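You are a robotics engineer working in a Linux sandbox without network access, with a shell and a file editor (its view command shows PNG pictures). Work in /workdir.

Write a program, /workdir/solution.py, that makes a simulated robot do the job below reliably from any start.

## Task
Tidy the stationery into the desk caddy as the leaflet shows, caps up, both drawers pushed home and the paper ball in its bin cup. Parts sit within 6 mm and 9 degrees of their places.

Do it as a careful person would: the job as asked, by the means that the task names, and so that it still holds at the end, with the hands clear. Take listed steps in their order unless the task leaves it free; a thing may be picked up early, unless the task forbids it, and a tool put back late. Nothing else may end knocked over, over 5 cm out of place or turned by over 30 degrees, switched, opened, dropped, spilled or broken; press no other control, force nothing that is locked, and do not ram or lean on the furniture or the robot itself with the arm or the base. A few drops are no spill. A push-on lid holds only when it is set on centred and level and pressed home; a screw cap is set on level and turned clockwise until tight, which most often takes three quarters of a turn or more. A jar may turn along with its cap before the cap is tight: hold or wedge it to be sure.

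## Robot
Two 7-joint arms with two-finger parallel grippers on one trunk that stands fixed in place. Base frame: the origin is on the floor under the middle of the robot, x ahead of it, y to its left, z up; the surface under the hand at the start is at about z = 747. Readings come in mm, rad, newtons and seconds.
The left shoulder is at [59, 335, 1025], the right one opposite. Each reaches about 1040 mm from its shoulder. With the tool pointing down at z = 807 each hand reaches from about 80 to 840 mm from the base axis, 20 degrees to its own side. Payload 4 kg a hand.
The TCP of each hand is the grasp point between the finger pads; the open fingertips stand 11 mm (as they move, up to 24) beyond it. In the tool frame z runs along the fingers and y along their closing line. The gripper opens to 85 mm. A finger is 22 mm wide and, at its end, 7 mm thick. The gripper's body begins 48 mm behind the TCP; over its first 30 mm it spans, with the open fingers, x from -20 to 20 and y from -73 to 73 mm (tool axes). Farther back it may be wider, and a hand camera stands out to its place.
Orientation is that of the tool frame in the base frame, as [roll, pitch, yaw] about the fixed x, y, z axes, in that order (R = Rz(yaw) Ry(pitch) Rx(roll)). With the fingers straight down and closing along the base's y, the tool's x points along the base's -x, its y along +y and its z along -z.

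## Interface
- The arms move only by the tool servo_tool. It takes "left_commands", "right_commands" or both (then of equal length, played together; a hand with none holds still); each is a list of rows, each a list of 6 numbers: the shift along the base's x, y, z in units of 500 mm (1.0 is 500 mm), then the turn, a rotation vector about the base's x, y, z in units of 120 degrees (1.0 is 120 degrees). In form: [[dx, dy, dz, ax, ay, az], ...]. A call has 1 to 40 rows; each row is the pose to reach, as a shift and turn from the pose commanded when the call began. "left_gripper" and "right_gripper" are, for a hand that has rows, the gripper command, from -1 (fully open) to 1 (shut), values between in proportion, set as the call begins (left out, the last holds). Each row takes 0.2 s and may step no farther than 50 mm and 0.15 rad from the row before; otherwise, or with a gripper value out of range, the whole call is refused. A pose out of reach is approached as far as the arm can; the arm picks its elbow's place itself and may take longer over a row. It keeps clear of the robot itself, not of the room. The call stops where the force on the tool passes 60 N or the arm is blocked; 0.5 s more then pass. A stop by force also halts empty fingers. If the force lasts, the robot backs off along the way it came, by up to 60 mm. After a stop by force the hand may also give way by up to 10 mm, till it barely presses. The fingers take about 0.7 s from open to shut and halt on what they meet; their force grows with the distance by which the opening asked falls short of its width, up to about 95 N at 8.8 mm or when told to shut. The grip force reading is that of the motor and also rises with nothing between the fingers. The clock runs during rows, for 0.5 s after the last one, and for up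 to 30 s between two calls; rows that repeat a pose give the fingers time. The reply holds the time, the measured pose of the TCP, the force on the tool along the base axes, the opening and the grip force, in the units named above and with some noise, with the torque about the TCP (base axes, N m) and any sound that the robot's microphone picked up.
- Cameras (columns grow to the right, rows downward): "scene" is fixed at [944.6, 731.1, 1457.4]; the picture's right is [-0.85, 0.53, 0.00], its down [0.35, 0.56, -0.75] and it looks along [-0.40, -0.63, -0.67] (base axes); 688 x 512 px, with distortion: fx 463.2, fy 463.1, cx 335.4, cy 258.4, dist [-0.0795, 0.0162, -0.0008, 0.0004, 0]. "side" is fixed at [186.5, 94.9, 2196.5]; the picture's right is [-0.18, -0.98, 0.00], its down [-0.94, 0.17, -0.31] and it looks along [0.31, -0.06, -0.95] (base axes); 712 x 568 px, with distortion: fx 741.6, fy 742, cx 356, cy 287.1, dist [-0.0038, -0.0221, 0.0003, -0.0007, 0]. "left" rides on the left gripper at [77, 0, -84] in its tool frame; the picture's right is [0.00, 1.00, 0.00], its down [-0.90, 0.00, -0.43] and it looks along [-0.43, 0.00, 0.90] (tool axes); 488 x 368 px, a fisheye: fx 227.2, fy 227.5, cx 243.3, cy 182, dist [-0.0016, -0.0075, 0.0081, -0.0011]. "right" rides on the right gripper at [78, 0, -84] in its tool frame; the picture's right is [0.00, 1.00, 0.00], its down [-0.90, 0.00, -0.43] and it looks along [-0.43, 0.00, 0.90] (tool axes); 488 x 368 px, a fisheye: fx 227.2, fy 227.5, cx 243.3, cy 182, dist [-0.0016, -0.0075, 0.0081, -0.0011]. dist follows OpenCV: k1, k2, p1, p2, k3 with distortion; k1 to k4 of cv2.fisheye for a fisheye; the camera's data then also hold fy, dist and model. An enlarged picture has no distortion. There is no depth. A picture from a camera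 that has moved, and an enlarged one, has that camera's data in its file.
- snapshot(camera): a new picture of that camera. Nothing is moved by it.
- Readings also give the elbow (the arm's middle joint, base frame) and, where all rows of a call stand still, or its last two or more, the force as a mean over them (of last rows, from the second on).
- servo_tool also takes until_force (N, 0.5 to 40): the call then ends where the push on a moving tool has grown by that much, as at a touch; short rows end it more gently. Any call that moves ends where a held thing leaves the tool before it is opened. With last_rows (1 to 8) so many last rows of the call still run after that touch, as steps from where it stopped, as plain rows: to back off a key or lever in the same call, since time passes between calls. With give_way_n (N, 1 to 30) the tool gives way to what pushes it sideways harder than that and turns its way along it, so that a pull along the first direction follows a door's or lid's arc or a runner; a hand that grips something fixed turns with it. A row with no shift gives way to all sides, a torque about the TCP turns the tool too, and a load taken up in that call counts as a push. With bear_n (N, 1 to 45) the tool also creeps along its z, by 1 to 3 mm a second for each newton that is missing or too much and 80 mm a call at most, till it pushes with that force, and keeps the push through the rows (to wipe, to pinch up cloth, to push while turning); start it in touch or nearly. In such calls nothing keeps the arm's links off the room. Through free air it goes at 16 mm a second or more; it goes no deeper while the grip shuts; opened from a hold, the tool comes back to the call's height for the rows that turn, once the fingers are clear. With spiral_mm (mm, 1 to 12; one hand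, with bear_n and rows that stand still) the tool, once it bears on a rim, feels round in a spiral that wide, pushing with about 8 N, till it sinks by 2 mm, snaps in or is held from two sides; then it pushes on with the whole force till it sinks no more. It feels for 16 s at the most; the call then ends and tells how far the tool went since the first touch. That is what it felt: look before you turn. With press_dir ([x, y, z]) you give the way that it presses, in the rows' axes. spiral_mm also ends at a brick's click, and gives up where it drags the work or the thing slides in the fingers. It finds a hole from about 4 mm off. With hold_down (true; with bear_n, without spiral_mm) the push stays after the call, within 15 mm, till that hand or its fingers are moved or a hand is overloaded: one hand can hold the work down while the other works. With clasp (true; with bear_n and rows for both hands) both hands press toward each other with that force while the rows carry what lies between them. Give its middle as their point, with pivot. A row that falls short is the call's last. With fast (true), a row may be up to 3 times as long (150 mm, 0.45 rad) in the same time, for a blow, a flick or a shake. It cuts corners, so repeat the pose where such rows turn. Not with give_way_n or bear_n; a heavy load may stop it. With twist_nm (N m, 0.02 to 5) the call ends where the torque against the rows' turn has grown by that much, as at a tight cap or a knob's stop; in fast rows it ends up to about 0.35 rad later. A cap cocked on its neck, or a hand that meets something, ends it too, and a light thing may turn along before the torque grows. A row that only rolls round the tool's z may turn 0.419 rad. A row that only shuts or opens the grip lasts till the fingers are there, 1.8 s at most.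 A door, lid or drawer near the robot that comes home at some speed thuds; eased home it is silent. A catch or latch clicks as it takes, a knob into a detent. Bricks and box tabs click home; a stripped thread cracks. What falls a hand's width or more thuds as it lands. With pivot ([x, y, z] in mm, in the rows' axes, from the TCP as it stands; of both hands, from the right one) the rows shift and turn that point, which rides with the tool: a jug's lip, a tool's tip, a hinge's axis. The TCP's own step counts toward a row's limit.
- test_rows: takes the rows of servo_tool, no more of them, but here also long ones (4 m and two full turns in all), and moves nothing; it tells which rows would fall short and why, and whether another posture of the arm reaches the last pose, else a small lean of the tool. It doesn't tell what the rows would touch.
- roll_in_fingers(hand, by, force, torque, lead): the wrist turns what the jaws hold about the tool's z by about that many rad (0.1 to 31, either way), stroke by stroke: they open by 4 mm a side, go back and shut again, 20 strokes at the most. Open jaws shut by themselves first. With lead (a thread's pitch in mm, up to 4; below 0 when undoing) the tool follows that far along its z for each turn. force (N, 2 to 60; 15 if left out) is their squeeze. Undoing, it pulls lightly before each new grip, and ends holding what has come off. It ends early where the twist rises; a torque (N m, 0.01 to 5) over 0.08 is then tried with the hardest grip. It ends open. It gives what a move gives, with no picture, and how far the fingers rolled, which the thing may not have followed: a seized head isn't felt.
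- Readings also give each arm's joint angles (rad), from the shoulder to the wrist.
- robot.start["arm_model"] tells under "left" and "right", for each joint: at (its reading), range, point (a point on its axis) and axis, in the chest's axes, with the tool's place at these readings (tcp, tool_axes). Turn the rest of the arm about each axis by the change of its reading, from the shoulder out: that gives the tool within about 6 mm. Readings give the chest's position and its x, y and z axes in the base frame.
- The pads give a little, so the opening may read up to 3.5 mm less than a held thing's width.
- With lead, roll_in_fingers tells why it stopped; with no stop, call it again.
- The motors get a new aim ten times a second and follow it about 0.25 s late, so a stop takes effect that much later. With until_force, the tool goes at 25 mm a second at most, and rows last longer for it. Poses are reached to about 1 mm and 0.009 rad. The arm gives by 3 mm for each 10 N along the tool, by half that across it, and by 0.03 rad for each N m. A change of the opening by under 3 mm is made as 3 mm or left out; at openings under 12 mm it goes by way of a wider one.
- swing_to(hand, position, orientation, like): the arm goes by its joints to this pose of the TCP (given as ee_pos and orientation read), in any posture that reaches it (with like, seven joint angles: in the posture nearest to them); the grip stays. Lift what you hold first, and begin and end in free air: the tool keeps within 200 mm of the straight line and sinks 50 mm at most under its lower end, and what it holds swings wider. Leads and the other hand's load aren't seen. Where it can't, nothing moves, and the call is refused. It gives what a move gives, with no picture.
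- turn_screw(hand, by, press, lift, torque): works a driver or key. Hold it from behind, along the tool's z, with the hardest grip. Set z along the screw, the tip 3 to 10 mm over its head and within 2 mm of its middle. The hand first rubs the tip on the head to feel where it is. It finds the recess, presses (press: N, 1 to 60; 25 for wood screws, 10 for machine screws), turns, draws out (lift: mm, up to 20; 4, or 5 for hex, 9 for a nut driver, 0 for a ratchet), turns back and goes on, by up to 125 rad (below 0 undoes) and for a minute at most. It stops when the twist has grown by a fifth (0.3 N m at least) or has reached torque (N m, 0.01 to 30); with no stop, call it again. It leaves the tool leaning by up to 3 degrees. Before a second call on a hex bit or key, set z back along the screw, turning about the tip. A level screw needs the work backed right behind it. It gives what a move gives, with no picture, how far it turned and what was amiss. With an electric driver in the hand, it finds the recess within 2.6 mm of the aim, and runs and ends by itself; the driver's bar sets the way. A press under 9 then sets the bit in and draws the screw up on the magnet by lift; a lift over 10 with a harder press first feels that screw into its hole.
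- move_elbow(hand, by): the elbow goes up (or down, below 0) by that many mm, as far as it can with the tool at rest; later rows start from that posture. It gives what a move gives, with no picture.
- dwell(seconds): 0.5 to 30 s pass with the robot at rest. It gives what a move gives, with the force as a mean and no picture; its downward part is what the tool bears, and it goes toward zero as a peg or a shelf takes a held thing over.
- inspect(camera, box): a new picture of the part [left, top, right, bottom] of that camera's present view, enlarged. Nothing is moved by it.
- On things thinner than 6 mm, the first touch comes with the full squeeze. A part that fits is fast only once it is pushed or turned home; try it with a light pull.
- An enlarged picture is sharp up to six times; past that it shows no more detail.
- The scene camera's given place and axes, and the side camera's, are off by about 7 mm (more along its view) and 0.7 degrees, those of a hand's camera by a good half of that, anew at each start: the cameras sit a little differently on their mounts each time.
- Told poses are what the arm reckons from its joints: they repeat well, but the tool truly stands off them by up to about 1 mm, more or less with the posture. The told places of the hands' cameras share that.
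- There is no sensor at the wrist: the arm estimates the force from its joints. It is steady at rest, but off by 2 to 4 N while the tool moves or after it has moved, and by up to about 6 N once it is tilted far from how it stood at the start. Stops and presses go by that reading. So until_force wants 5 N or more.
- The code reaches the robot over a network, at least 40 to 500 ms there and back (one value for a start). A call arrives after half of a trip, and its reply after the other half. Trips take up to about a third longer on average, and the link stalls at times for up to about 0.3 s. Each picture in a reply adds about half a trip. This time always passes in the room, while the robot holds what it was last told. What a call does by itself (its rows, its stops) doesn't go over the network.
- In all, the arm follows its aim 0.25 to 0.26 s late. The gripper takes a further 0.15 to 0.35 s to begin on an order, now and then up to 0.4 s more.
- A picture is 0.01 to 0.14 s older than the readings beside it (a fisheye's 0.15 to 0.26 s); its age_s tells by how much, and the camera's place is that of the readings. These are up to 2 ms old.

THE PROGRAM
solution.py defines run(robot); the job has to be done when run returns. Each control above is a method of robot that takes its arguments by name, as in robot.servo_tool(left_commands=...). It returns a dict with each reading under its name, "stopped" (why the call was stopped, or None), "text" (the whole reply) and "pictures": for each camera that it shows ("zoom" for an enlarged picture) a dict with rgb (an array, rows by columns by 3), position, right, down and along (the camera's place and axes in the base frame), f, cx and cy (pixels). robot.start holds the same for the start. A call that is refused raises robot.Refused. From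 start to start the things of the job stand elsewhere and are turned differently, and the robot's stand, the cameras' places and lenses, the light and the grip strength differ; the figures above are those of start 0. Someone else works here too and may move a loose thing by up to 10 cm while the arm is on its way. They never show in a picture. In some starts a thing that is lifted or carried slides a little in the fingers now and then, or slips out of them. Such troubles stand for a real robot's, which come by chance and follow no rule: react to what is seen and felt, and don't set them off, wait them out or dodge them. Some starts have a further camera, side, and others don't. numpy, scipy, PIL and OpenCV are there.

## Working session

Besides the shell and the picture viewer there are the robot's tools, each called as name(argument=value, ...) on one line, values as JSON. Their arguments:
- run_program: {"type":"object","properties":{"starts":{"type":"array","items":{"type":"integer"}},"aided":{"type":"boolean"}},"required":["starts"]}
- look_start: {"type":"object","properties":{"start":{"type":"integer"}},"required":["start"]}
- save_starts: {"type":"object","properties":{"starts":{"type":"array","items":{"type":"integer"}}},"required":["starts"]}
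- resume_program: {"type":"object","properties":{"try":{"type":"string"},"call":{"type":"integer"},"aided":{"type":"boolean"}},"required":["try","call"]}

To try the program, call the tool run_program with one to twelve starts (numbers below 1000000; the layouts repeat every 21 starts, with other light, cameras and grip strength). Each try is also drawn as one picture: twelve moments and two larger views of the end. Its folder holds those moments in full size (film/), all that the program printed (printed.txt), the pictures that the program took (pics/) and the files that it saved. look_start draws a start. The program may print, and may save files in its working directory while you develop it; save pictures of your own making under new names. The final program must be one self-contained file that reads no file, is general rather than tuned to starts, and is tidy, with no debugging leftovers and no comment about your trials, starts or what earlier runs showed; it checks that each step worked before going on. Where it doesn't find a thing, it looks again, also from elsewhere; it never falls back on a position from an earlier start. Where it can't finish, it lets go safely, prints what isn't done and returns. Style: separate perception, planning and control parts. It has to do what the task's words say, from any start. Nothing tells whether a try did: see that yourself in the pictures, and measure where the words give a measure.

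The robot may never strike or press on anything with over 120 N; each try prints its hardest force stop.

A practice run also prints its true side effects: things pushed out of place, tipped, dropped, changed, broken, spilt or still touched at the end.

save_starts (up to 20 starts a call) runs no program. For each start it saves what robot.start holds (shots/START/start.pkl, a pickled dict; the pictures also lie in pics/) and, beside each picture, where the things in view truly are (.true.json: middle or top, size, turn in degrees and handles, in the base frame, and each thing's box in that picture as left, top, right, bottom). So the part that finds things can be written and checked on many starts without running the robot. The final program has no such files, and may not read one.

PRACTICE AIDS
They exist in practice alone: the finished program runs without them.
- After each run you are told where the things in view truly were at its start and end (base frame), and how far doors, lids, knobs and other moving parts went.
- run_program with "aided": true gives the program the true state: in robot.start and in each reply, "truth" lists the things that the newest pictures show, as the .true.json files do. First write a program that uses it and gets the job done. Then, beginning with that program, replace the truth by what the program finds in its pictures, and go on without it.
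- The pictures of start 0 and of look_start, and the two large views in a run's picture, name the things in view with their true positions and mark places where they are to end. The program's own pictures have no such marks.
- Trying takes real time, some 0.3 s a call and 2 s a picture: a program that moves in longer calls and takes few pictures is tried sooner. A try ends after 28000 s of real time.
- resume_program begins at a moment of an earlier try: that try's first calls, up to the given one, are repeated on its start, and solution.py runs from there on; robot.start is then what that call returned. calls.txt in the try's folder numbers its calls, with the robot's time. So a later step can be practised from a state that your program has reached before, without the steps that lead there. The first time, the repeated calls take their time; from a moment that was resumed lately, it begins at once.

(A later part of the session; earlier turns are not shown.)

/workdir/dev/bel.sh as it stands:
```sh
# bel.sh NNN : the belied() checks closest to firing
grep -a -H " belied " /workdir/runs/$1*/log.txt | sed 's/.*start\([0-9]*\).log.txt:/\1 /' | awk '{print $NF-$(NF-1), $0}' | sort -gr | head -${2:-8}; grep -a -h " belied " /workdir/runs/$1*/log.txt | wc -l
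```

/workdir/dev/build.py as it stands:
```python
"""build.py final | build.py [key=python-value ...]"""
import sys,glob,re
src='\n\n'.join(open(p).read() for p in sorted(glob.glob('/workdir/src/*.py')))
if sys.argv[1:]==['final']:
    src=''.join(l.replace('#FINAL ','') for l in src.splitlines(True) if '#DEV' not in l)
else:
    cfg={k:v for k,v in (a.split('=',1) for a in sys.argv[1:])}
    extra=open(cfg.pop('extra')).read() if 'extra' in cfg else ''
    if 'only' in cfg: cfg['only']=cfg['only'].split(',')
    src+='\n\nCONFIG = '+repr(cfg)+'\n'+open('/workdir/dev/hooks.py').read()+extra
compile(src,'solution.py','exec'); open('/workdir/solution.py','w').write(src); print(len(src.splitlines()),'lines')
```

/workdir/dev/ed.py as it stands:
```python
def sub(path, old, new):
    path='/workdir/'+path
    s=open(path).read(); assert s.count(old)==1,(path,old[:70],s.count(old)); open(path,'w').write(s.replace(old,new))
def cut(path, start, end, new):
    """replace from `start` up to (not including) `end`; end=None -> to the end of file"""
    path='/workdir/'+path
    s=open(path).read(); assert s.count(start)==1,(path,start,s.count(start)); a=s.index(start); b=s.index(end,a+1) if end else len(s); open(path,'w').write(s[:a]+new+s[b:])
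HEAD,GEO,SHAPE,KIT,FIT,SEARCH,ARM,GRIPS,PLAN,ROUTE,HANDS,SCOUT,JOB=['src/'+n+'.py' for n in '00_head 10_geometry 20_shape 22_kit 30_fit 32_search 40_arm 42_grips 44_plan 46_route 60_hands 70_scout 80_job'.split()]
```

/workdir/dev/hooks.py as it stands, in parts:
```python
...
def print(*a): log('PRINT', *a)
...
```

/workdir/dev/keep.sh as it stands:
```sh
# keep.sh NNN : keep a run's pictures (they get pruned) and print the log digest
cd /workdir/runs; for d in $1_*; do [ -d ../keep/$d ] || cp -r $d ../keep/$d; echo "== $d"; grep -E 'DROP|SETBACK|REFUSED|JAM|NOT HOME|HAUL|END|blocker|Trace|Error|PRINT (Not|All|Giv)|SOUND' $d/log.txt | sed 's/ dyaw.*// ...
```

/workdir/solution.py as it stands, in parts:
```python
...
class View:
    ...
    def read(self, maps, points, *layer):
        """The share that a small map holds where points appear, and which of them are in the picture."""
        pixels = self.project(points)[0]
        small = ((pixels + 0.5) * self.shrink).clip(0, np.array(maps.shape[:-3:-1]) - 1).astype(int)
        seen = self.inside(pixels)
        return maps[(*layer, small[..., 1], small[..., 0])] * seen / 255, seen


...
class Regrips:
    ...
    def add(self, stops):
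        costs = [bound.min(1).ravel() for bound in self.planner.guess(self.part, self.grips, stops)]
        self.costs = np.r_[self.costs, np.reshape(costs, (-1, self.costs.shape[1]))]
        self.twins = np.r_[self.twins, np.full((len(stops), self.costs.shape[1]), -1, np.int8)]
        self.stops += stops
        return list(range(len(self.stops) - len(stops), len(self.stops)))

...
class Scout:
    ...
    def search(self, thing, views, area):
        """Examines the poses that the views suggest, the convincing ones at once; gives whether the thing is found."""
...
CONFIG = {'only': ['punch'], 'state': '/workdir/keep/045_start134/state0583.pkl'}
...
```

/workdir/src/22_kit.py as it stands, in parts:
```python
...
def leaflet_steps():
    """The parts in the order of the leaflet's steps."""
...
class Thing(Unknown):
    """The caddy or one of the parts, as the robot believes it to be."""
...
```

```bash
cd /workdir; sed -n '1,/^class Kind/p' src/22_kit.py
```

```text
CADDY_TOP, TRAY, FLOOR, FRONT = 51.4, 43.9, 6.0, -69.3
CUP, PEG = (132.4, 19.3), (-27.8, -21.0)
POCKETS = {"punch": ((-86.25, 28.05), (-26.9, 66.3)), "memo block": ((-23.87, 28.05), (52.72, 66.3)),
           "stapler": ((-86.25, -7.45), (-61.44, 25.0))}
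HOLES = {"correction fluid": ((-73.85, -43.0), 12.23), "paste stick": ((71.0, 47.1), 13.38),
         "orange marker": ((73.9, 0.0), 9.0), "green marker": ((73.9, -44.0), 9.0)}
BAYS = {"grey drawer": -29.73, "black drawer": 29.73}


def walls(low, high, thickness):
    """The corners, in plan, of four walls just inside a rectangle."""
    (x0, y0), (x1, y1) = low, high
    return ((low, (x0 + thickness, y1)), ((x1 - thickness, y0), high),
            (low, (x1, y0 + thickness)), ((x0, y1 - thickness), high))


def caddy_shape():
    """x runs toward the bin cup; the drawers open toward -y."""
    shape, half = Shape(), np.array([89.3, -FRONT])
    shape.solid(np.r_[-half, 0], np.r_[half, TRAY])
    for low, high in ((-half, (-58, half[1])), ((58, FRONT), half),
                      ((-58, 25), (58, half[1])), ((-58, FRONT), (58, -66))):
        shape.solid(np.r_[low, TRAY], np.r_[high, CADDY_TOP])
    for out, along in ((EX, EY), (-EX, EY), (EY, EX), (-EY, EX)):
        side, run = out * np.r_[half, 0], along * np.r_[half - 4, 0]
        shape.line(side - run, side + run, -EZ, out)
        top = side - 1.2 * out + (CADDY_TOP - 1.2) * EZ
        shape.line(top - run, top + run, EZ, out, 1.2)
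    for a, b in itertools.product((-1, 1), repeat=2):
        corner = (half - 4) * (a, b)
        shape.line(np.r_[corner, 4], np.r_[corner, 49], a * EX, b * EY, 4.0)
    for low, high in [*POCKETS.values(), ((-58, -66), (58, 25))]:
        shape.rim(np.r_[low, CADDY_TOP], np.r_[high, CADDY_TOP], EZ)
    shape.rim((-58, -66, TRAY), (58, 25, TRAY), EZ, 1)
    shape.field((-55, -62, TRAY), (55, 20, TRAY), EZ, "dark")
    for x in (-74, 74):
        shape.field((x - 10, -62, CADDY_TOP), (x + 10, 62, CADDY_TOP), EZ, "dark")
    for centre, radius in HOLES.values():
        shape.ring(np.r_[centre, CADDY_TOP], radius, 1, -1)
    for x in BAYS.values():
        shape.rim((x - 28.23, FRONT, 5.3), (x + 28.23, FRONT, 40.75), -EY)
    shape.ring(np.r_[PEG, 56.25], 8.53, 1, 0)
    shape.ring(np.r_[PEG, 53.4], 11.43, 1, 1)
    shape.post(PEG, 10.0, TRAY, 56.25)
    shape.rim((12.5, -48.8, 48.5), (47.0, 6.8, 48.5), EZ)
    for low, high in walls((10.5, -50.8), (49.0, 8.8), 2.0):
        shape.solid(np.r_[low, TRAY], np.r_[high, 48.5])
    shape.ring(np.r_[CUP, 94.3], 41.4, 1, 1, 2.0)
    shape.ring(np.r_[CUP, 1.0], 40.0, -1, 1)
    for spin in turn(EZ, np.radians(np.arange(0, 360, 30))):
        shape.solids += Solids(frame(spin, np.r_[CUP, 48] + 40.3 * spin[:, 0]), (1.7, 11.3, 48.2), [False])
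    return shape


def caddy_hollows():
    """The pockets, holes and bays, which the caddy's solids leave filled."""
    hollows = [block(np.r_[low, FLOOR], np.r_[high, 100]) for low, high in POCKETS.values()]
    hollows += [block((x - radius, y - radius, FLOOR), (x + radius, y + radius, 100), True)
                for (x, y), radius in HOLES.values()]
    hollows += [block((x - 28.23, FRONT - 30, 5.3), (x + 28.23, 25, 40.75)) for x in BAYS.values()]
    return sum(hollows, Solids())


def drawer_shape(colour):
    """The knob points to -y."""
    shape, low, high = Shape(), (-27.15, -35.7), (27.15, 53.7)
    shape.box((*low, 0), (*high, 33.9), fillet=0.3)
    shape.solids, shape.centre = block((*low, 0), (*high, 2)), np.array([0, 9.0, 17])
    for near, far in walls(low, high, 2.3):
        shape.solid((*near, 0), (*far, 33.9))
    shape.rim((-24.9, -33.35, 33.9), (24.9, 51.3, 33.9), EZ)
    shape.box((-4.65, -53.1, 8.2), (4.65, -35.7, 28.4), colour, 1.1)
    shape.telltale = block((-9, -60, 0), (9, -38, 34))
    for x, face in ((27.15, EX), (-27.15, -EX)):
        shape.field((x, -34, 3), (x, 52, 31), face, colour)
    for y, face in ((-35.7, -EY), (53.7, EY)):
        shape.field((-25, y, 3), (25, y, 31), face, colour)
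    for z, face in ((0, -EZ), (2, EZ)):
        shape.field((-24, -32, z), (24, 50, z), face, colour)
    return shape


def punch_shape():
    """The sole is at z = 0, the lever's rod toward +y."""
    shape = Shape()
    shape.box((-49.4, -27.8, 0), (49.4, 27.8, 5), "blue", 1.5)
    shape.solid((-47, -24, 4), (47, 24, 9))
    shape.box((-50, -22.2, 9), (-45.9, 25.9, 30), None, 1.3)
    shape.box((45.9, -22.2, 9), (50, 25.9, 30), None, 1.3)
    shape.box((-49.3, -27.1, 28.5), (49.3, 21.2, 35), None, 2.0)
    shape.edges = shape.edges[(np.abs(shape.edges[:, 0]) > 31) | (shape.edges[:, 1] < 15) | (shape.edges[:, 2] < 20)]
    shape.field((-47, -25, 35), (47, -6, 35), EZ, "blue")
    shape.line((-31.3, -4.4, 34.6), (31.3, -4.4, 34.6), EZ, EY)
    for side in (-1, 1):
        shape.field((side * 50, -20, 11), (side * 50, 23, 28), side * EX, "blue")
        shape.line((side * 31.3, -4.4, 34.6), (side * 31.3, 19, 34.6), EZ, -side * EX)
        shape.line((-side * 30, 19, 24.9), (side * 30, 19, 24.9), 0 * EX, 0 * EX, 1.6)
    for face in (EY, EZ):
        shape.field((-24, 19, 24.9) + face, (24, 19, 24.9) + face, face, "steel")
    shape.solids.halves[-1, 1], shape.solids.poses[-1, 1, 3] = 11.35, -15.75
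    shape.solid((-49.3, -4.4, 28.5), (-31.3, 21.2, 35))
    shape.solid((31.3, -4.4, 28.5), (49.3, 21.2, 35))
    shape.solid((-32, 18.3, 24.2), (32, 19.7, 25.6))
    shape.bulk = block(*shape.solids.bounds())
    return shape


def stapler_shape():
    """The sole is at z = 0, the hinge toward +x."""
    shape = Shape()
    shape.box((-46.7, -10.35, 0), (46.7, 10.35, 5.8), "red", 1.8)
    shape.box((-46.8, -10.35, 18.3), (46.8, 10.35, 28.4), "red", 3.0)
    shape.box((23.3, -10.3, 4.5), (46.9, 10.3, 21), None, 1.1)
    shape.box((-43, -5.3, 10.8), (24, 5.3, 21), None, 0.2)
    shape.rim((-43, -6.5, 6.4), (19, 6.5, 6.4), EZ, 1)
    shape.field((46.9, -6, 9), (46.9, 6, 19), EX, "red hinge")
    shape.field((-43, -6, 11), (-43, 6, 18), -EX, "steel")
    for side in (-1, 1):
        for x in (25, 30):
            shape.field((x, side * 10.3, 9), (x + 5, side * 10.3, 19), side * EY, "red hinge")
        for x in (-42, -33):
            shape.field((x, side * 5.3, 11), (x + 9, side * 5.3, 17), side * EY, "steel")
    shape.bulk = block(*shape.solids.bounds())
    return shape


def block_shape(half_x, half_y, height, colour):
    shape = Shape()
    shape.box((-half_x, -half_y, 0), (half_x, half_y, height), colour, 0.2)
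    return shape


def staples_shape():
    """Only its top is printed."""
    shape = block_shape(16.3, 26.8, 19.1, "teal")
    shape.field((-14, -12, 19.1), (14, 12, 19.1), EZ, "printed teal")
    shape.field((-11, -15, 0), (11, 15, 0), -EZ, "blank teal")
    return shape


def tape_shape():
    shape = Shape()
    shape.cylinder(23.95, 0, 15.3, "beige", 0.3)
    for face, z in ((-1, 0), (1, 15.3)):
        shape.ring((0, 0, z), 12.16, face, -1)
        shape.disc((0, 0, z), 19, face, "beige")
    return shape


def paste_shape():
    """Its label, which only the collar tells apart from the cap, lies nearer to the foot."""
    shape = Shape()
    shape.cylinder(12.35, 0, 94, None, 1.3)
    shape.sleeve((0, 0), 12.35, 0, 14, "pink")
    shape.sleeve((0, 0), 12.35, 65, 73, "pink collar")
    shape.sleeve((0, 0), 12.35, 73, 94, "pink")
    shape.disc((0, 0, 94), 7, 1, "pink")
    shape.disc((0, 0, 0), 7, -1, "pink")
    return shape


def fluid_shape():
    shape = Shape(2.0)
    shape.cylinder(11.5, 0, 41, None, 1.5)
    shape.cylinder(6.9, 46, 71.2, "pale", 0.7)
    shape.post((0, 0), 8, 41, 46)
    shape.sleeve((0, 0), 11.5, 37, 41, "pale")
    shape.disc((0, 0, 71.2), 4, 1, "pale")
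    return shape


def marker_shape(colour):
    """The cap is the upper part."""
    shape = Shape()
    shape.cylinder(7.95, 0, 82, None, 1.5, ends=(-1,))
    shape.cylinder(8.4, 83, 126.7, None, 2.5, ends=(1,))
    shape.sleeve((0, 0), 7.95, 2, 36, colour)
    shape.sleeve((0, 0), 8.4, 88, 124, colour)
    shape.sleeve((0, 0), 7.95, 81.8, 83.1, "band")
    for z in (80.5, 84.4):
        shape.ring((0, 0, z), 7.95, 0, 1)
    return shape


def ball_shape():
    shape = Shape(slack=2.2)
    shape.sphere(np.array([0, 0, 16.0]), 16.5, "paper")
    return shape


ROUND = 24
ANY_SIDE = (EZ, -EZ, EX, -EX, EY, -EY)
ON_END = np.array([-EZ, -EX, EY]).T

# Squeezes to try in turn: how far under a part's width the jaws are sent (mm), and the force that then will do (N).
GENTLY = ((0.5, 2.0), (0.8, 1.5), (1.1, 1.3), (1.5, 1.3), (2.2, 1.3), (3, 1.1))
FIRMLY = ((2, 7), (5, 7), (9, 2))
HARD = ((3, 7), (6, 7), (9, 2))
DEEPLY = ((6, 5), (9, 5), (12, 2))


@dataclass(eq=False)
class Kind:
```

```bash
cd /workdir; grep -n "\.steps" src/*.py dev/hooks.py; python3 dev/build.py final; cat > dev/tidy.py <<'E'
import ast,re,collections
s=open('/workdir/solution.py').read(); t=ast.parse(s)
print('long',[i+1 for i,l in enumerate(s.splitlines()) if len(l)>120])
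print('dev',[l for l in s.splitlines() if re.search(r'dev_|#DEV|#FINAL|CONFIG|truth|open\(|pickle',l)])
words=collections.Counter(re.findall(r'[A-Za-z_]\w*',s))
names=set()
for n in ast.walk(t):
    if isinstance(n,(ast.FunctionDef,ast.ClassDef)): names.add(n.name)
    if isinstance(n,ast.Name) and isinstance(n.ctx,ast.Store): names.add(n.id)
    if isinstance(n,ast.Attribute) and isinstance(n.ctx,ast.Store): names.add(n.attr)
    if isinstance(n,ast.alias): names.add((n.asname or n.name).split('.')[-1])
print('once',[n for n in names if words[n]<2])
for f in ast.walk(t):
    if isinstance(f,ast.FunctionDef):
        loads={n.id for n in ast.walk(f) if isinstance(n,ast.Name) and isinstance(n.ctx,ast.Load)}
        st={n.id for n in ast.walk(f) if isinstance(n,ast.Name) and isinstance(n.ctx,ast.Store)}|{a.arg for a in f.args.args}
        u=[x for x in st-loads if x not in('_','self','cls')]
        if u: print('unused in',f.name,u)
E
python3 dev/tidy.py; python3 -m pyflakes solution.py 2>&1 | head
```

```text
src/22_kit.py:370:        self.steps = [[Thing(kind) for kind in step] for step in leaflet_steps()]
src/22_kit.py:371:        self.parts = [part for step in self.steps for part in step]
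2950 lines
long []
dev []
once []
python3.13: No module named pyflakes
```

```bash
cd /workdir; cat > /tmp/e.py <<'E'
exec(open('/workdir/dev/ed.py').read())
sub(KIT,'''        self.steps = [[Thing(kind) for kind in step] for step in leaflet_steps()]
        self.parts = [part for step in self.steps for part in step]
''','''        self.parts = [Thing(kind) for step in leaflet_steps() for kind in step]
''')
E
python3 /tmp/e.py; python3 dev/build.py; du -sh runs keep flip; df -h /workdir | tail -1
```

```text
3075 lines
5.1G	runs
8.2G	keep
1.6G	flip
/dev/vda        252G   24G   58G  30% /
```

run_program(starts=[178,179,180,181,182], aided=true)

```text
start 178: the program ran to its end; ended at 2878 s after 1531 calls; force stops 0; side effects: none; picture: runs/047_start178/film.png
truly, at the start (base frame, mm): desk caddy middle [730.0, -57.0, 807.0], turned 31.0 degrees; pocket punch middle [547.0, 263.0, 776.0], turned -10.0 degrees; pocket stapler middle [633.0, 459.0, 773.0], turned -72.0 degrees; memo block middle [865.0, -257.0, 795.0], turned -53.0 degrees; paste stick middle [552.0, -245.0, 806.0], turned 98.0 degrees; correction fluid middle [750.0, 190.0, 795.0], turned -24.0 degrees; board marker middle [680.0, -302.0, 768.0], turned -87.0 degrees; board marker middle [787.0, -351.0, 768.0], turned 101.0 degrees; sticky tape middle [483.0, 29.0, 766.0], turned 178.0 degrees; staple box middle [698.0, 293.0, 768.0], turned 100.0 degrees; clip drawer middle [635.0, 136.0, 776.0], turned -44.0 degrees; clip drawer middle [487.0, -163.0, 776.0], turned -6.0 degrees; paper ball middle [678.0, -239.0, 775.0], turned -48.0 degrees
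truly, at the end (base frame, mm): desk caddy middle [730.0, -57.0, 807.0], turned 31.0 degrees; pocket punch middle [618.0, -67.0, 815.0], turned -88.0 degrees; pocket stapler middle [623.0, -109.0, 812.0], turned -88.0 degrees; memo block middle [682.0, -31.0, 801.0], turned 31.0 degrees; paste stick middle [730.0, 0.0, 812.0], turned 170.0 degrees; correction fluid middle [650.0, -155.0, 801.0], turned -45.0 degrees; board marker middle [780.0, -78.0, 829.0], turned -63.0 degrees; board marker middle [757.0, -39.0, 829.0], turned -108.0 degrees; sticky tape middle [679.0, -113.0, 811.0], turned 158.0 degrees; staple box middle [730.0, -82.0, 813.0], turned 31.0 degrees; clip drawer middle [682.0, -120.0, 781.0], turned 30.0 degrees; clip drawer middle [735.0, -88.0, 781.0], turned 31.0 degrees; paper ball middle [799.0, -3.0, 778.0], turned -59.0 degrees
truly, parts that move: end desk cable flap turns from 0 (shut) to 95 (open) degrees: -0 at the start, -0 to -0 on the way, -0 at the end

start 179: the program ran to its end; ended at 1693 s after 1033 calls; force stops 0; side effects: none; picture: runs/047_start179/film.png
truly, at the start (base frame, mm): desk caddy middle [543.0, 69.0, 806.0], turned -4.0 degrees; pocket punch middle [625.0, 465.0, 774.0], turned 104.0 degrees; pocket stapler middle [498.0, 388.0, 771.0], turned -40.0 degrees; memo block middle [759.0, -387.0, 794.0], turned 106.0 degrees; paste stick middle [758.0, -231.0, 805.0], turned 147.0 degrees; correction fluid middle [739.0, 166.0, 793.0], turned 92.0 degrees; board marker middle [583.0, -228.0, 766.0], turned -89.0 degrees; board marker middle [423.0, -296.0, 766.0], turned 94.0 degrees; sticky tape middle [462.0, 215.0, 765.0], turned -131.0 degrees; staple box middle [704.0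, 345.0, 766.0], turned 140.0 degrees; clip drawer middle [598.0, 309.0, 774.0], turned -177.0 degrees; clip drawer middle [472.0, -111.0, 774.0], turned -152.0 degrees; paper ball middle [651.0, -134.0, 773.0], turned -117.0 degrees
truly, at the end (base frame, mm): desk caddy middle [543.0, 70.0, 806.0], turned -4.0 degrees; pocket punch middle [446.0, 125.0, 814.0], turned -119.0 degrees; pocket stapler middle [425.0, 87.0, 811.0], turned -119.0 degrees; memo block middle [518.0, 120.0, 800.0], turned 176.0 degrees; paste stick middle [576.0, 117.0, 811.0], turned 154.0 degrees; correction fluid middle [422.0, 35.0, 799.0], turned 137.0 degrees; board marker middle [571.0, 23.0, 827.0], turned -52.0 degrees; board marker middle [574.0, 67.0, 827.0], turned -53.0 degrees; sticky tape middle [470.0, 53.0, 810.0], turned -16.0 degrees; staple box middle [529.0, 50.0, 812.0], turned 176.0 degrees; clip drawer middle [468.0, 46.0, 780.0], turned -3.0 degrees; clip drawer middle [529.0, 42.0, 780.0], turned -4.0 degrees; paper ball middle [645.0, 66.0, 775.0], turned -158.0 degrees
truly, parts that move: end desk cable flap turns from 0 (shut) to 95 (open) degrees: -0 at the start, -0 to -0 on the way, -0 at the end

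start 180: the program ran to its end; ended at 1995 s after 1046 calls; force stops 0; side effects: none; picture: runs/047_start180/film.png
truly, at the start (base frame, mm): desk caddy middle [582.0, 106.0, 809.0], turned -79.0 degrees; pocket punch middle [664.0, 360.0, 777.0], turned 178.0 degrees; pocket stapler middle [562.0, 536.0, 774.0], turned -113.0 degrees; memo block middle [732.0, 137.0, 797.0], turned -5.0 degrees; paste stick middle [807.0, 4.0, 808.0], turned 170.0 degrees; correction fluid middle [653.0, 438.0, 796.0], turned -160.0 degrees; board marker middle [732.0, -129.0, 769.0], turned -52.0 degrees; board marker middle [655.0, -264.0, 769.0], turned 75.0 degrees; sticky tape middle [751.0, 246.0, 767.0], turned -42.0 degrees; staple box middle [375.0, 374.0, 769.0], turned 118.0 degrees; clip drawer middle [496.0, 331.0, 777.0], turned 154.0 degrees; clip drawer middle [527.0, -123.0, 777.0], turned 135.0 degrees; paper ball middle [729.0, -21.0, 776.0], turned -92.0 degrees
truly, at the end (base frame, mm): desk caddy middle [583.0, 106.0, 809.0], turned -80.0 degrees; pocket punch middle [614.0, 216.0, 817.0], turned 167.0 degrees; pocket stapler middle [571.0, 227.0, 814.0], turned 167.0 degrees; memo block middle [627.0, 144.0, 803.0], turned -80.0 degrees; paste stick middle [637.0, 84.0, 814.0], turned 118.0 degrees; correction fluid middle [517.0, 217.0, 802.0], turned -56.0 degrees; board marker middle [544.0, 64.0, 831.0], turned -69.0 degrees; board marker middle [589.0, 74.0, 831.0], turned 171.0 degrees; sticky tape middle [549.0, 173.0, 813.0], turned -110.0 degrees; staple box middle [560.0, 114.0, 815.0], turned -80.0 degrees; clip drawer middle [541.0, 174.0, 783.0], turned -79.0 degrees; clip drawer middle [551.0, 114.0,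 783.0], turned -79.0 degrees; paper ball middle [621.0, 4.0, 779.0], turned -82.0 degrees
truly, parts that move: end desk cable flap turns from 0 (shut) to 95 (open) degrees: 6.9 at the start, 6.9 to 6.9 on the way, 6.9 at the end

start 181: the program ran to its end; ended at 1556 s after 1040 calls; force stops 0; side effects: none; picture: runs/047_start181/film.png
truly, at the start (base frame, mm): desk caddy middle [676.0, -26.0, 791.0], turned 96.0 degrees; pocket punch middle [563.0, 284.0, 760.0], turned 111.0 degrees; pocket stapler middle [586.0, 180.0, 757.0], turned 178.0 degrees; memo block middle [775.0, -235.0, 779.0], turned -122.0 degrees; paste stick middle [609.0, -234.0, 790.0], turned 55.0 degrees; correction fluid middle [560.0, -154.0, 779.0], turned 13.0 degrees; board marker middle [427.0, -211.0, 752.0], turned -113.0 degrees; board marker middle [667.0, -392.0, 752.0], turned 111.0 degrees; sticky tape middle [669.0, 337.0, 750.0], turned 76.0 degrees; staple box middle [539.0, 413.0, 752.0], turned -106.0 degrees; clip drawer middle [369.0, 208.0, 759.0], turned -124.0 degrees; clip drawer middle [503.0, 46.0, 759.0], turned 80.0 degrees; paper ball middle [547.0, -270.0, 758.0], turned -102.0 degrees; desk caddy leaflet middle [855.0, 295.0, 873.0], turned -89.0 degrees
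truly, at the end (base frame, mm): desk caddy middle [676.0, -26.0, 791.0], turned 95.0 degrees; pocket punch middle [638.0, -130.0, 799.0], turned 1.0 degrees; pocket stapler middle [678.0, -145.0, 796.0], turned 1.0 degrees; memo block middle [631.0, -59.0, 785.0], turned -84.0 degrees; paste stick middle [626.0, 0.0, 796.0], turned 170.0 degrees; correction fluid middle [730.0, -140.0, 785.0], turned 61.0 degrees; board marker middle [717.0, 9.0, 812.0], turned -43.0 degrees; board marker middle [672.0, 6.0, 812.0], turned -58.0 degrees; sticky tape middle [704.0, -95.0, 795.0], turned 20.0 degrees; staple box middle [698.0, -36.0, 797.0], turned 95.0 degrees; clip drawer middle [712.0, -95.0, 765.0], turned 95.0 degrees; clip drawer middle [706.0, -35.0, 765.0], turned 95.0 degrees; paper ball middle [635.0, 63.0, 763.0], turned -114.0 degrees
truly, parts that move: end desk cable flap turns from 0 (shut) to 95 (open) degrees: -0 at the start, -0 to -0 on the way, -0 at the end

start 182: the program ran to its end; ended at 1885 s after 1050 calls; force stops 0; side effects: none; picture: runs/047_start182/film.png
truly, at the start (base frame, mm): desk caddy middle [624.0, -186.0, 792.0], turned -87.0 degrees; pocket punch middle [560.0, 108.0, 760.0], turned 170.0 degrees; pocket stapler middle [359.0, 285.0, 757.0], turned -135.0 degrees; memo block middle [674.0, -588.0, 780.0], turned -19.0 degrees; paste stick middle [560.0, -579.0, 791.0], turned -177.0 degrees; correction fluid middle [653.0, 57.0, 779.0], turned 144.0 degrees; board marker middle [437.0, -336.0, 752.0], turned -81.0 degrees; board marker middle [672.0, -406.0, 752.0], turned 84.0 degrees; sticky tape middle [754.0, -238.0, 750.0], turned -11.0 degrees; staple box middle [541.0, 17.0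, 752.0], turned 25.0 degrees; clip drawer middle [619.0, 288.0, 760.0], turned -60.0 degrees; clip drawer middle [444.0, -94.0, 760.0], turned 170.0 degrees; paper ball middle [427.0, -273.0, 759.0], turned -67.0 degrees
truly, at the end (base frame, mm): desk caddy middle [624.0, -185.0, 792.0], turned -87.0 degrees; pocket punch middle [667.0, -80.0, 800.0], turned 165.0 degrees; pocket stapler middle [627.0, -66.0, 797.0], turned 165.0 degrees; memo block middle [671.0, -155.0, 786.0], turned 93.0 degrees; paste stick middle [675.0, -213.0, 797.0], turned -144.0 degrees; correction fluid middle [574.0, -69.0, 785.0], turned 133.0 degrees; board marker middle [579.0, -220.0, 814.0], turned -75.0 degrees; board marker middle [626.0, -216.0, 814.0], turned -166.0 degrees; sticky tape middle [599.0, -115.0, 796.0], turned 82.0 degrees; staple box middle [602.0, -174.0, 798.0], turned 93.0 degrees; clip drawer middle [591.0, -114.0, 766.0], turned -87.0 degrees; clip drawer middle [594.0, -174.0, 766.0], turned -87.0 degrees; paper ball middle [635.0, -291.0, 762.0], turned -35.0 degrees
truly, parts that move: end desk cable flap turns from 0 (shut) to 95 (open) degrees: -0 at the start, -0 to -0 on the way, -0 at the end
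```

```bash
cd /workdir; sh dev/keep.sh 047 30; sh dev/bel.sh 047 8; cat dev/chk.py; cat dev/margins.py | head -30
```

```text
== 047_start178
 305    576 NOT HOME black drawer [46.7 80.6 71.1] | err [-1.25 -1.2  72.4 ]
 305    576 SETBACK black drawer the black drawer isn't home | err [-1.25 -1.2  72.4 ]
 441    888 SETBACK black drawer the black drawer isn't to be seen | err [-0.77 -1.86 72.92]
 521   1065 SETBACK black drawer the black drawer isn't to be seen | err [-0.77 -1.86 72.92]
 598   1234 SETBACK black drawer the black drawer isn't to be seen | err [-0.77 -1.86 72.92]
 689   1441 SETBACK black drawer the black drawer isn't to be seen | err [-0.77 -1.86 72.92]
 774   1633 SETBACK black drawer the black drawer isn't to be seen | err [-0.77 -1.86 72.92]
1118   2225 REFUSED it found no way there; nothing moved right [745.9569636968548, 58.1013672039162, 1043.6632695106243] [ 0.29  0.67 -0.22  1.38 -0.7
1530   2878 PRINT All parts are in the caddy.
1530   2878 END 698 MB rt 3125 cpu 820
== 047_start179
 160    336 blocker black drawer | err [1.33 0.06 0.53]
 287    553 SETBACK black drawer the black drawer isn't where it was | err [-67.86 -25.89   0.85]
1033   1693 PRINT All parts are in the caddy.
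1033   1693 END 405 MB rt 1666 cpu 168
== 047_start180
 483    970 REFUSED it found no way there; nothing moved left [723.9850056672008, -69.11982428376496, 1059.7446308204337] [ 0.42  0.62 -0.03  1.39 -0.
1045   1995 PRINT All parts are in the caddy.
1045   1995 END 402 MB rt 1892 cpu 164
== 047_start181
 743   1134 REFUSED it found no way there; nothing moved left [701.7440371776787, 34.175226148078536, 959.8091517042051] [-0.29  0.89 -0.7   1.68  1.4
1039   1556 PRINT All parts are in the caddy.
1039   1556 END 404 MB rt 1595 cpu 156
== 047_start182
 135    297 blocker black drawer | err [-0.06  0.49  1.1 ]
1050   1885 PRINT All parts are in the caddy.
1050   1885 END 401 MB rt 1821 cpu 157
0.04 180  996   1895 belied  green marker 0.49 0.53 
0.01 181  650    984 belied  paste stick 0.75 0.76 
0.01 179  694   1170 belied  paste stick 0.65 0.66 
0 182  661   1209 belied  paste stick 0.71 0.71 
0 181  594    912 belied  paste stick 0.81 0.81 
0 180  658   1272 belied  paste stick 0.85 0.85 
0 178 1157   2278 belied  paste stick 0.76 0.76 
-0.02 180  936   1782 belied  orange marker 0.53 0.51 
107
"""end truth (caddy x y z yaw; punch stapler memo paste fluid m m tape staples drawer drawer ball; yaws of memo staples drawers) vs places"""
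exec(open('/workdir/dev/lib.py').read())
K={k.name:k for st in leaflet_steps() for k in st}
N=['punch','stapler','memo block','paste stick','correction fluid','green marker','orange marker','tape','staple box','grey drawer','black drawer','paper ball']
W=np.array([apply(K[n].seat,[np.mean(K[n].shape.solids.bounds(),0)])[0]-(42.5,0,48.2) for n in N])
for line in open('/workdir/dev/ends.txt'):
    v=list(map(float,line.split()))
    if len(sys.argv)>1 and str(int(v[0])) not in sys.argv[1:]: continue
    P=(np.reshape(v[5:41],(12,3))-v[1:4])@turn(EZ,np.radians(v[4])); s=np.sum(P[:11]*W[:11])/np.sum(W[:11]**2)
    e=np.linalg.norm(P-s*W,axis=1)
    print(int(v[0]),f's {s:.3f}',e[:11].round(1),'drawers out',-(P-s*W)[9:11,1].round(1),'ball',(P-s*W)[11].round(),'yaw',(np.array(v[41:])-v[4]+90)%180-90)
import re,glob,sys,numpy as np,collections
M=collections.defaultdict(list)
for f in sorted(sum((glob.glob(f'/workdir/keep/{a}*/log.txt') for a in sys.argv[1:]),[])):
    for l in open(f):
        m=re.search(r'examine (.*?) False \[(.*?)\].*?err \[(.*?)\] dyaw (-?\d+)',l)
        if m:
            s=[float(x) for x in re.findall(r'-?[\d.]+',m[2])]
            if len(s)>1 and s[0]>.45: M[m[1]].append((round(s[0]-s[1],2),int(np.linalg.norm(np.array(m[3].split(),float))),f.split('/')[-2][:3]+'_'+f.split('start')[1][:-8]+':'+l[:4].strip()))
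for k,v in M.items(): print(k,len(v),np.percentile([x[0] for x in v],[10,50,90]).round(2),sorted(v)[:6])
```

```bash
cd /workdir; awk '$1>=215 && $1<=900' runs/047_start178/log.txt | grep -av ' swing\| glance' | cut -c1-210 | head -130
```

```text
 215    436    line  r 7 [-13.09  -7.06  52.85] [ 706.1 -202.   855.7] F [1.4, -0.3, -0.5] w 30.0 0.1  
 216    438    line  r 1 [0. 0. 0.] [ 706.2 -201.7  855.3] F [1.4, -0.3, -0.2] w 0.0 48.2 0.0 
 219    444    line  r 6 [ -0.09  -0.04 -29.98] [ 741.8 -227.9  797.9] F [1.0, 1.3, 2.6] w 0.0 49.0  
 220    447    line  r 12 [-24.31  41.23   0.07] [ 717.9 -185.6  798.3] F [1.8, -1.2, 0.4] w 0.0 49.3  
 221    449    line  r 7 [-2.63  4.06 -0.02] [ 715.4 -182.7  798.5] F [1.9, -1.1, 0.5] w 0.0 48.8  
 222    450    line  r 2 [  7.38 -12.44  -0.07] [ 722.5 -195.   798. ] F [-0.8, 0.3, -0.1] w 0.0 48.7  
 223    452    line  r 2 [-0.04 -0.19 29.83] [ 722.2 -194.7  828.1] F [0.6, 1.4, 0.0] w 0.0 49.5  
 236    476 drawer grey drawer [0.5 0.5 0.2] 0.72 | err [0.07 0.15 0.97] dyaw 1 tilt 0
 236    476 DONE grey drawer [0.5 0.5 0.2] | err [0.07 0.15 0.97] dyaw 1 tilt 0
 236    476 CHECKPOINT black drawer rt 517 cpu 79
 243    488 examine black drawer True [(0.81)] 0 | err [-0.01  0.01 -0.1 ] dyaw -0 tilt 0
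 243    488 belied  black drawer 0.83 0.75 
 250    488 plan black drawer 2.6 r30/w56@[ 484. -191.  801.] > r30/w56@[ 769. -147.  808.]out40 rt 535
 251    495    line  r 1 [0. 0. 0.] [ 508.2 -270.9  887.2] F [1.3, 2.2, 0.6] w 65.5 0.1 65.7 
 252    496    line  r 1 [0.12 0.32 9.89] [ 508.3 -271.1  897.4] F [0.5, 2.6, 0.2] w 65.5 0.1  
 260    514    line  r 14 [ -2.45 -26.96 -47.51] [ 485.  -191.2  801.3] F [0.6, 0.1, 1.0] w 65.5 0.0  
 261    516    line  r 1 [0. 0. 0.] [ 484.9 -190.9  801.6] F [0.7, 0.2, 1.4] w 57.0 17.3 53.7 
 262    517 squeeze  black drawer 1.3 2 17.7 
 263    519    line  r 5 [ 0.22 -0.4  45.16] [ 485.  -190.9  846.9] F [0.9, -0.5, -0.9] w 57.0 17.3  
 265    520 held black drawer 0.73 [-0.07  0.12 -0.66  0.2   0.07  0.43] False | err [ 0.51  0.67 -0.28] dyaw -1 tilt 0
 265    520 plan black drawer 1.8 r30/w56@[ 769. -147.  809.]out40 rt 555
 268    531    line  r 16 [  0.31  -0.09 -79.79] [ 805.3 -208.3  809.4] F [0.5, 0.0, 0.3] w 57.0 17.2  
 278    544 held black drawer 0.75 [ 0.7  -0.12  0.63 -0.37  0.55  0.03] 0.68 | err [-0.43  0.1   0.58] dyaw -0 tilt 1
 279    547    line  r 1 [-2.11 -0.21 -1.07] [ 802.7 -208.4  807.6] F [2.2, -1.0, 0.3] w 57.0 17.8  
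 284    548 held black drawer 0.75 [ 0.46  0.29  0.04 -0.03 -0.06  0.02] 0.67 | err [ 0.42  0.49 -0.01] dyaw -0 tilt 1
 284    548 miss  14.0 [ 35.79 -60.45  -0.13   0.03   0.19   0.03] 
 285    552    line  r 3 [-5.94  9.24 -0.07] [ 797.1 -198.7  808.5] F [1.2, -1.2, 0.4] w 57.0 16.8  
 290    553 held black drawer 0.76 [-0.5  -0.84 -0.71  0.04  0.19  0.03] 0.67 | err [0.41 0.3  0.12] dyaw -0 tilt 1
 290    553 miss  3.0 [ 29.6  -51.42   0.15   0.03   0.23   0.16] 
 291    558    line  r 7 [-4.66  9.15  0.44] [ 792.5 -189.5  808.1] F [1.3, -3.1, 0.3] w 57.0 17.3  
 296    559 held black drawer 0.76 [ 0.31  0.02  0.59  0.12 -0.14  0.04] 0.69 | err [0.16 0.53 0.31] dyaw -0 tilt 1
 296    559 miss  -7.0 [ 25.3  -42.24   0.31   0.16   0.11  -0.03] 
 296    559 entered  -7.0 
 297    565    line  r 12 [-23.23  39.08  -0.48] [ 769.3 -150.7  807.9] F [3.7, -1.7, -0.2] w 57.0 17.4  
 298    567    line  r 5 [-2.34  3.91 -0.01] [ 767.4 -146.9  807.9] F [2.9, -2.3, 0.1] w 57.0 17.5  
 303    568 held black drawer 0.53 [-9.72 13.01 83.72 60.93 35.5   0.32] 0.69 | err [-1.25 -1.2  72.4 ] dyaw -0 tilt 1
 303    568 miss  -72.4 [-9.85 12.97 83.56 61.01 35.7   0.3 ] 
 304    573    line  r 1 [0. 0. 0.] [ 767.3 -147.   807.7] F [1.9, -2.0, -0.1] w 65.5 0.1 65.7 
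 305    576    line  r 7 [-14.41  23.72  47.09] [ 753.1 -122.4  855.4] F [2.5, -2.2, 0.4] w 65.5 0.1  
 305    576 NOT HOME black drawer [46.7 80.6 71.1] | err [-1.25 -1.2  72.4 ] dyaw -0 tilt 1
 305    576 SETBACK black drawer the black drawer isn't home | err [-1.25 -1.2  72.4 ] dyaw -0 tilt 1
 305    576 PRINT Setback: the black drawer isn't home
 306    578    line  r 7 [  0.34   0.45 100.29] [ 753.2 -122.3  954.6] F [0.9, -0.2, -0.6] w 65.5 0.1  
 311    584 examine black drawer True [(0.23)] 71 | err [-0.77 -1.86 72.92] dyaw 1 tilt 0
 320    595 search  black drawer [((0.38), ([807.,  15., 775.]), 0), ((0.23), ([ 744., -139.,  776.]), 0), ((0.21), ([ 760., -132.,  776.]), 0)] 
 320    595 search  black drawer [((0.38), ([ 645., -114.,  805.]), 90), ((0.37), ([ 754., -131.,  805.]), 90), ((0.35), ([ 685., -127.,  805.]), 90)] 
 320    595 search  black drawer [((0.46), ([ 753., -122.,  821.]), 61), ((0.45), ([ 754., -123.,  813.]), 60), ((0.33), ([ 754., -124.,  812.]), 60)] 
 320    595 search  black drawer [((0.64), ([661., -53., 838.]), 96), ((0.62), ([709., -29., 842.]), 88), ((0.44), ([666., -55., 838.]), 90)] 
 320    595 search  black drawer [((0.56), ([663., -49., 829.]), 95), ((0.55), ([697., -44., 848.]), 87), ((0.54), ([667., -46., 830.]), 97)] 
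 320    595 search  black drawer [((0.49), ([ 749., -131.,  810.]), 92), ((0.41), ([636., -95., 811.]), 89), ((0.39), ([632., -67., 809.]), 92)] 
 329    642 examine black drawer False [(0.12), (0.12), (0.11), (0.11), (0.11), (0.11)] 85 | err [-15.89  64.57  60.78] dyaw 81 tilt 0
 334    654 examine black drawer False [(0.14), (0.14), (0.12), (0.12), (0.11), (0.11)] 85 | err [17.91 87.4  58.32] dyaw 56 tilt 0
 340    669 examine black drawer False [(0.11), (0.1), (0.09), (0.08), (0.08), (0.08)] 92 | err [25.78 82.03 76.34] dyaw 1 tilt 0
 344    676 examine black drawer False [(0.13), (0.12), (0.12), (0.11), (0.11), (0.11)] 96 | err [ 4.42 83.59 46.36] dyaw -83 tilt 0
 352    693 examine black drawer False [(0.13), (0.11), (0.11), (0.1), (0.1), (0.1)] 87 | err [ 7.6  -2.77 34.05] dyaw 178 tilt 0
 359    707 examine black drawer False [(0.13), (0.13), (0.13), (0.12), (0.12), (0.12)] 83 | err [-7.7  74.51 52.8 ] dyaw 90 tilt 0
 380    742    line  r 2 [-0.02  0.33 29.93] [ 645.2 -196.   923.3] F [-0.7, 2.6, 0.3] w 65.5 0.0  
 401    777 search  black drawer [((0.22), ([819.,  11., 775.]), 0), ((0.22), ([817.,  13., 775.]), 0), ((0.18), ([805.,  -6., 775.]), 0)] 
 401    777 search  black drawer [((0.26), ([ 365., -525.,  786.]), 90), ((0.22), ([ 369., -544.,  786.]), 90), ((0.21), ([785., -18., 786.]), 90)] 
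 401    777 search  black drawer [((0.35), ([679., -22., 832.]), 102), ((0.28), ([691., -16., 821.]), 118), ((0.28), ([683., -23., 830.]), 72)] 
 401    777 search  black drawer [((0.22), ([656., -25., 828.]), 9), ((0.21), ([631., -59., 838.]), 93), ((0.21), ([619., -47., 827.]), 11)] 
 401    777 search  black drawer [((0.21), ([623., -48., 820.]), 12), ((0.19), ([662., -27., 820.]), 8), ((0.18), ([781., -14., 831.]), 94)] 
 401    777 search  black drawer [((0.23), ([785.,  23., 810.]), 91), ((0.21), ([802.,  -4., 782.]), 2), ((0.2), ([753.,  18., 791.]), 92)] 
 409    822 examine black drawer False [(0.12), (0.12), (0.12), (0.12), (0.11), (0.11)] 109 | err [-2.97 94.63 54.75] dyaw -76 tilt 0
 414    832 examine black drawer False [(0.11), (0.07), (0.07), (0.07), (0.07), (0.06)] 116 | err [ 10.91 102.49  39.73] dyaw -122 tilt 0
 418    839 examine black drawer False [(0.11), (0.11), (0.11), (0.1), (0.1), (0.1)] 107 | err [ 3.85 95.28 53.48] dyaw -50 tilt 0
 426    857 examine black drawer False [(0.17), (0.14), (0.14), (0.11), (0.11), (0.11)] 108 | err [-2.96 -9.62 34.68] dyaw -173 tilt 0
 432    869 examine black drawer False [(0.18), (0.18), (0.18), (0.18), (0.18), (0.18)] 90 | err [-312.65 -424.08    4.27] dyaw -169 tilt 0
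 441    888 examine black drawer False [(0.11), (0.1), (0.1), (0.1), (0.1), (0.09)] 117 | err [ 19.38 110.25  26.78] dyaw -115 tilt 0
 441    888 SETBACK black drawer the black drawer isn't to be seen | err [-0.77 -1.86 72.92] dyaw 1 tilt 0
 441    888 PRINT Setback: the black drawer isn't to be seen
 480    950 search  black drawer [((0.27), ([ 758., -121.,  776.]), 0), ((0.25), ([ 758., -121.,  775.]), 0), ((0.14), ([805.,  -6., 775.]), 0)] 
 480    950 search  black drawer [((0.29), ([ 757., -121.,  776.]), 180), ((0.23), ([ 763., -129.,  804.]), 90), ((0.13), ([804.,   0., 776.]), 180)] 
 480    950 search  black drawer [((0.33), ([ 755., -124.,  817.]), 62), ((0.31), ([ 755., -124.,  817.]), 62), ((0.3), ([ 755., -137.,  833.]), 79)] 
 480    950 search  black drawer [((0.32), ([613., -62., 857.]), 91), ((0.31), ([646., -44., 839.]), 85), ((0.3), ([630., -53., 839.]), 87)] 
 480    950 search  black drawer [((0.36), ([630., -54., 832.]), 89), ((0.34), ([650., -40., 831.]), 92), ((0.33), ([651., -44., 832.]), 85)] 
 480    950 search  black drawer [((0.18), ([806.,   1., 783.]), 179), ((0.11), ([780.,  -1., 782.]), 179), ((0.0), ([609., -81., 811.]), 90)] 
 487    993 examine black drawer False [(0.23), (0.2), (0.16), (0.16), (0.15), (0.15)] 103 | err [-27.89  74.61  54.32] dyaw -84 tilt 0
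 494   1007 examine black drawer False [(0.12), (0.09), (0.09), (0.08), (0.07), (0.06)] 86 | err [-20.    85.53  52.02] dyaw 79 tilt 0
 498   1013 examine black drawer False [(0.13), (0.12), (0.12), (0.11), (0.11), (0.1)] 85 | err [-14.4   84.64  51.52] dyaw -104 tilt 0
 507   1034 examine black drawer False [(0.19), (0.18), (0.17), (0.16), (0.15), (0.15)] 121 | err [-3.4   0.45 41.1 ] dyaw -4 tilt 0
 511   1042 examine black drawer False [(0.1), (0.07), (0.07), (0.06), (0.05), (0.05)] 95 | err [-63.16  63.44  85.05] dyaw 1 tilt 0
 521   1065 examine black drawer False [(0.15), (0.13), (0.13), (0.12), (0.12), (0.12)] 117 | err [-1.9   8.43 43.28] dyaw 2 tilt 0
 521   1065 SETBACK black drawer the black drawer isn't to be seen | err [-0.77 -1.86 72.92] dyaw 1 tilt 0
 521   1065 PRINT Setback: the black drawer isn't to be seen
 562   1134 search  black drawer [((0.25), ([ 758., -124.,  776.]), 0), ((0.22), ([ 759., -125.,  775.]), 0), ((0.15), ([800.,  -2., 775.]), 0)] 
 562   1134 search  black drawer [((0.26), ([787., -21., 786.]), 90), ((0.24), ([780.,  -9., 786.]), 90), ((0.17), ([786.,  -0., 776.]), 180)] 
 562   1134 search  black drawer [((0.35), ([ 752., -133.,  826.]), 74), ((0.32), ([ 753., -132.,  821.]), 75), ((0.31), ([648., -53., 805.]), 63)] 
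 562   1134 search  black drawer [((0.36), ([646., -42., 839.]), 87), ((0.33), ([645., -43., 839.]), 87), ((0.3), ([628., -52., 838.]), 89)] 
 562   1134 search  black drawer [((0.37), ([630., -53., 832.]), 89), ((0.29), ([624., -40., 831.]), 90), ((0.28), ([623., -41., 832.]), 90)] 
 562   1134 search  black drawer [((0.24), ([777.,  -6., 793.]), 89), ((0.23), ([783., -14., 793.]), 88), ((0.14), ([788.,  13., 811.]), 87)] 
 569   1178 examine black drawer False [(0.08), (0.07), (0.06), (0.05), (0.05), (0.04)] 91 | err [-40.21  71.49  51.27] dyaw 169 tilt 0
 573   1184 examine black drawer False [(0.12), (0.08), (0.08), (0.08), (0.07), (0.06)] 87 | err [-3.97 94.26 59.83] dyaw 94 tilt 0
 581   1203 examine black drawer False [(0.18), (0.16), (0.15), (0.14), (0.13), (0.13)] 108 | err [ 1.81 -7.19 38.58] dyaw -178 tilt 0
 585   1210 examine black drawer False [(0.09), (0.07), (0.06), (0.06), (0.06), (0.05)] 92 | err [-17.95  83.89  58.73] dyaw -148 tilt 0
 591   1220 examine black drawer False [(0.18), (0.17), (0.16), (0.16), (0.16), (0.15)] 110 | err [-34.48  66.13  26.07] dyaw -101 tilt 0
 598   1234 examine black drawer False [(0.13), (0.13), (0.12), (0.12), (0.11), (0.11)] 100 | err [  0.82 -11.23  64.96] dyaw 6 tilt 0
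 598   1234 SETBACK black drawer the black drawer isn't to be seen | err [-0.77 -1.86 72.92] dyaw 1 tilt 0
 598   1234 PRINT Setback: the black drawer isn't to be seen
 639   1305 search  black drawer [((0.22), ([804.,  -5., 775.]), 0), ((0.22), ([819.,   9., 776.]), 0), ((0.19), ([820.,  13., 775.]), 0)] 
 639   1305 search  black drawer [((0.26), ([ 364., -521.,  786.]), 90), ((0.21), ([782.,  23., 804.]), 90), ((0.21), ([805.,   8., 786.]), 90)] 
 639   1305 search  black drawer [((0.27), ([ 746., -134.,  827.]), 71), ((0.27), ([682., -22., 830.]), 103), ((0.26), ([683., -23., 829.]), 72)] 
 639   1305 search  black drawer [((0.23), ([631., -59., 839.]), 93), ((0.22), ([650., -92., 840.]), 89), ((0.2), ([620., -47., 826.]), 11)] 
 639   1305 search  black drawer [((0.2), ([623., -47., 820.]), 12), ((0.2), ([661., -28., 821.]), 5), ((0.19), ([782., -15., 831.]), 94)] 
 639   1305 search  black drawer [((0.27), ([754.,  18., 791.]), 92), ((0.22), ([784.,  22., 810.]), 91), ((0.19), ([753.,  18., 792.]), 92)] 
 647   1349 examine black drawer False [(0.15), (0.14), (0.14), (0.13), (0.13), (0.11)] 110 | err [ -8.64 -16.67  34.97] dyaw -173 tilt 0
 655   1367 examine black drawer False [(0.18), (0.16), (0.16), (0.16), (0.15), (0.15)] 83 | err [  0.66 140.3    8.63] dyaw 85 tilt 0
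 665   1388 examine black drawer False [(0.12), (0.11), (0.1), (0.1), (0.09), (0.09)] 106 | err [-1.11 93.81 48.18] dyaw 113 tilt 0
 671   1402 examine black drawer False [(0.13), (0.1), (0.1), (0.1), (0.09), (0.09)] 109 | err [-17.34  84.8   41.86] dyaw 98 tilt 0
 680   1422 examine black drawer False [(0.19), (0.17), (0.17), (0.16), (0.16), (0.16)] 90 | err [-313.2  -420.95    5.45] dyaw 86 tilt 0
 689   1441 examine black drawer False [(0.1), (0.09), (0.08), (0.07), (0.07), (0.07)] 72 | err [-78.75  22.57  68.42] dyaw -86 tilt 0
 689   1441 SETBACK black drawer the black drawer isn't to be seen | err [-0.77 -1.86 72.92] dyaw 1 tilt 0
 689   1441 PRINT Setback: the black drawer isn't to be seen
 728   1503 search  black drawer [((0.26), ([ 758., -121.,  776.]), 0), ((0.26), ([ 758., -125.,  775.]), 0), ((0.12), ([804.,  -5., 776.]), 0)] 
 728   1503 search  black drawer [((0.28), ([ 758., -120.,  776.]), 180), ((0.12), ([778.,  -1., 776.]), 180), ((0.11), ([804.,  -4., 776.]), 180)] 
 728   1503 search  black drawer [((0.33), ([ 755., -124.,  817.]), 62), ((0.32), ([ 755., -124.,  818.]), 62), ((0.32), ([ 755., -137.,  832.]), 79)] 
 728   1503 search  black drawer [((0.33), ([630., -53., 839.]), 87), ((0.32), ([647., -44., 840.]), 84), ((0.31), ([613., -62., 858.]), 91)] 
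 728   1503 search  black drawer [((0.39), ([630., -54., 832.]), 89), ((0.34), ([650., -40., 831.]), 93), ((0.31), ([656., -38., 831.]), 91)] 
 728   1503 search  black drawer [((0.16), ([807.,  -5., 782.]), 180), ((0.12), ([804.,  -2., 782.]), 1), ((0.11), ([783.,  -1., 782.]), 180)] 
 735   1546 examine black drawer False [(0.22), (0.18), (0.18), (0.15), (0.15), (0.15)] 102 | err [-37.02  67.89  56.62] dyaw -83 tilt 0
 742   1560 examine black drawer False [(0.14), (0.14), (0.14), (0.13), (0.13), (0.13)] 79 | err [-28.01  82.73  49.18] dyaw -103 tilt 0
 751   1579 examine black drawer False [(0.17), (0.16), (0.15), (0.14), (0.14), (0.14)] 119 | err [ 0.47  0.59 41.83] dyaw -1 tilt 0
 760   1601 examine black drawer False [(0.15), (0.13), (0.13), (0.12), (0.11), (0.11)] 116 | err [-1.79  6.89 44.21] dyaw 2 tilt 0
 770   1626 examine black drawer False [(0.12), (0.12), (0.12), (0.12), (0.11), (0.11)] 82 | err [ -4.75 -15.05  58.86] dyaw -177 tilt 0
 774   1633 examine black drawer False [(0.18), (0.13), (0.13), (0.11), (0.11), (0.11)] 74 | err [-18.17  77.75  56.66] dyaw 72 tilt 0
 774   1633 SETBACK black drawer the black drawer isn't to be seen | err [-0.77 -1.86 72.92] dyaw 1 tilt 0
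 774   1633 PRINT Setback: the black drawer isn't to be seen
 815   1702 search  black drawer [((0.39), ([ 758., -123.,  775.]), 0), ((0.29), ([ 758., -123.,  775.]), 0), ((0.15), ([794., -14., 775.]), 0)] 
 815   1702 search  black drawer [((0.25), ([788., -23., 786.]), 90), ((0.23), ([782., -12., 786.]), 90), ((0.16), ([786.,  -0., 776.]), 180)] 
 815   1702 search  black drawer [((0.31), ([ 752., -134.,  827.]), 74), ((0.31), ([641., -53., 812.]), 67), ((0.29), ([ 753., -124.,  824.]), 61)] 
```

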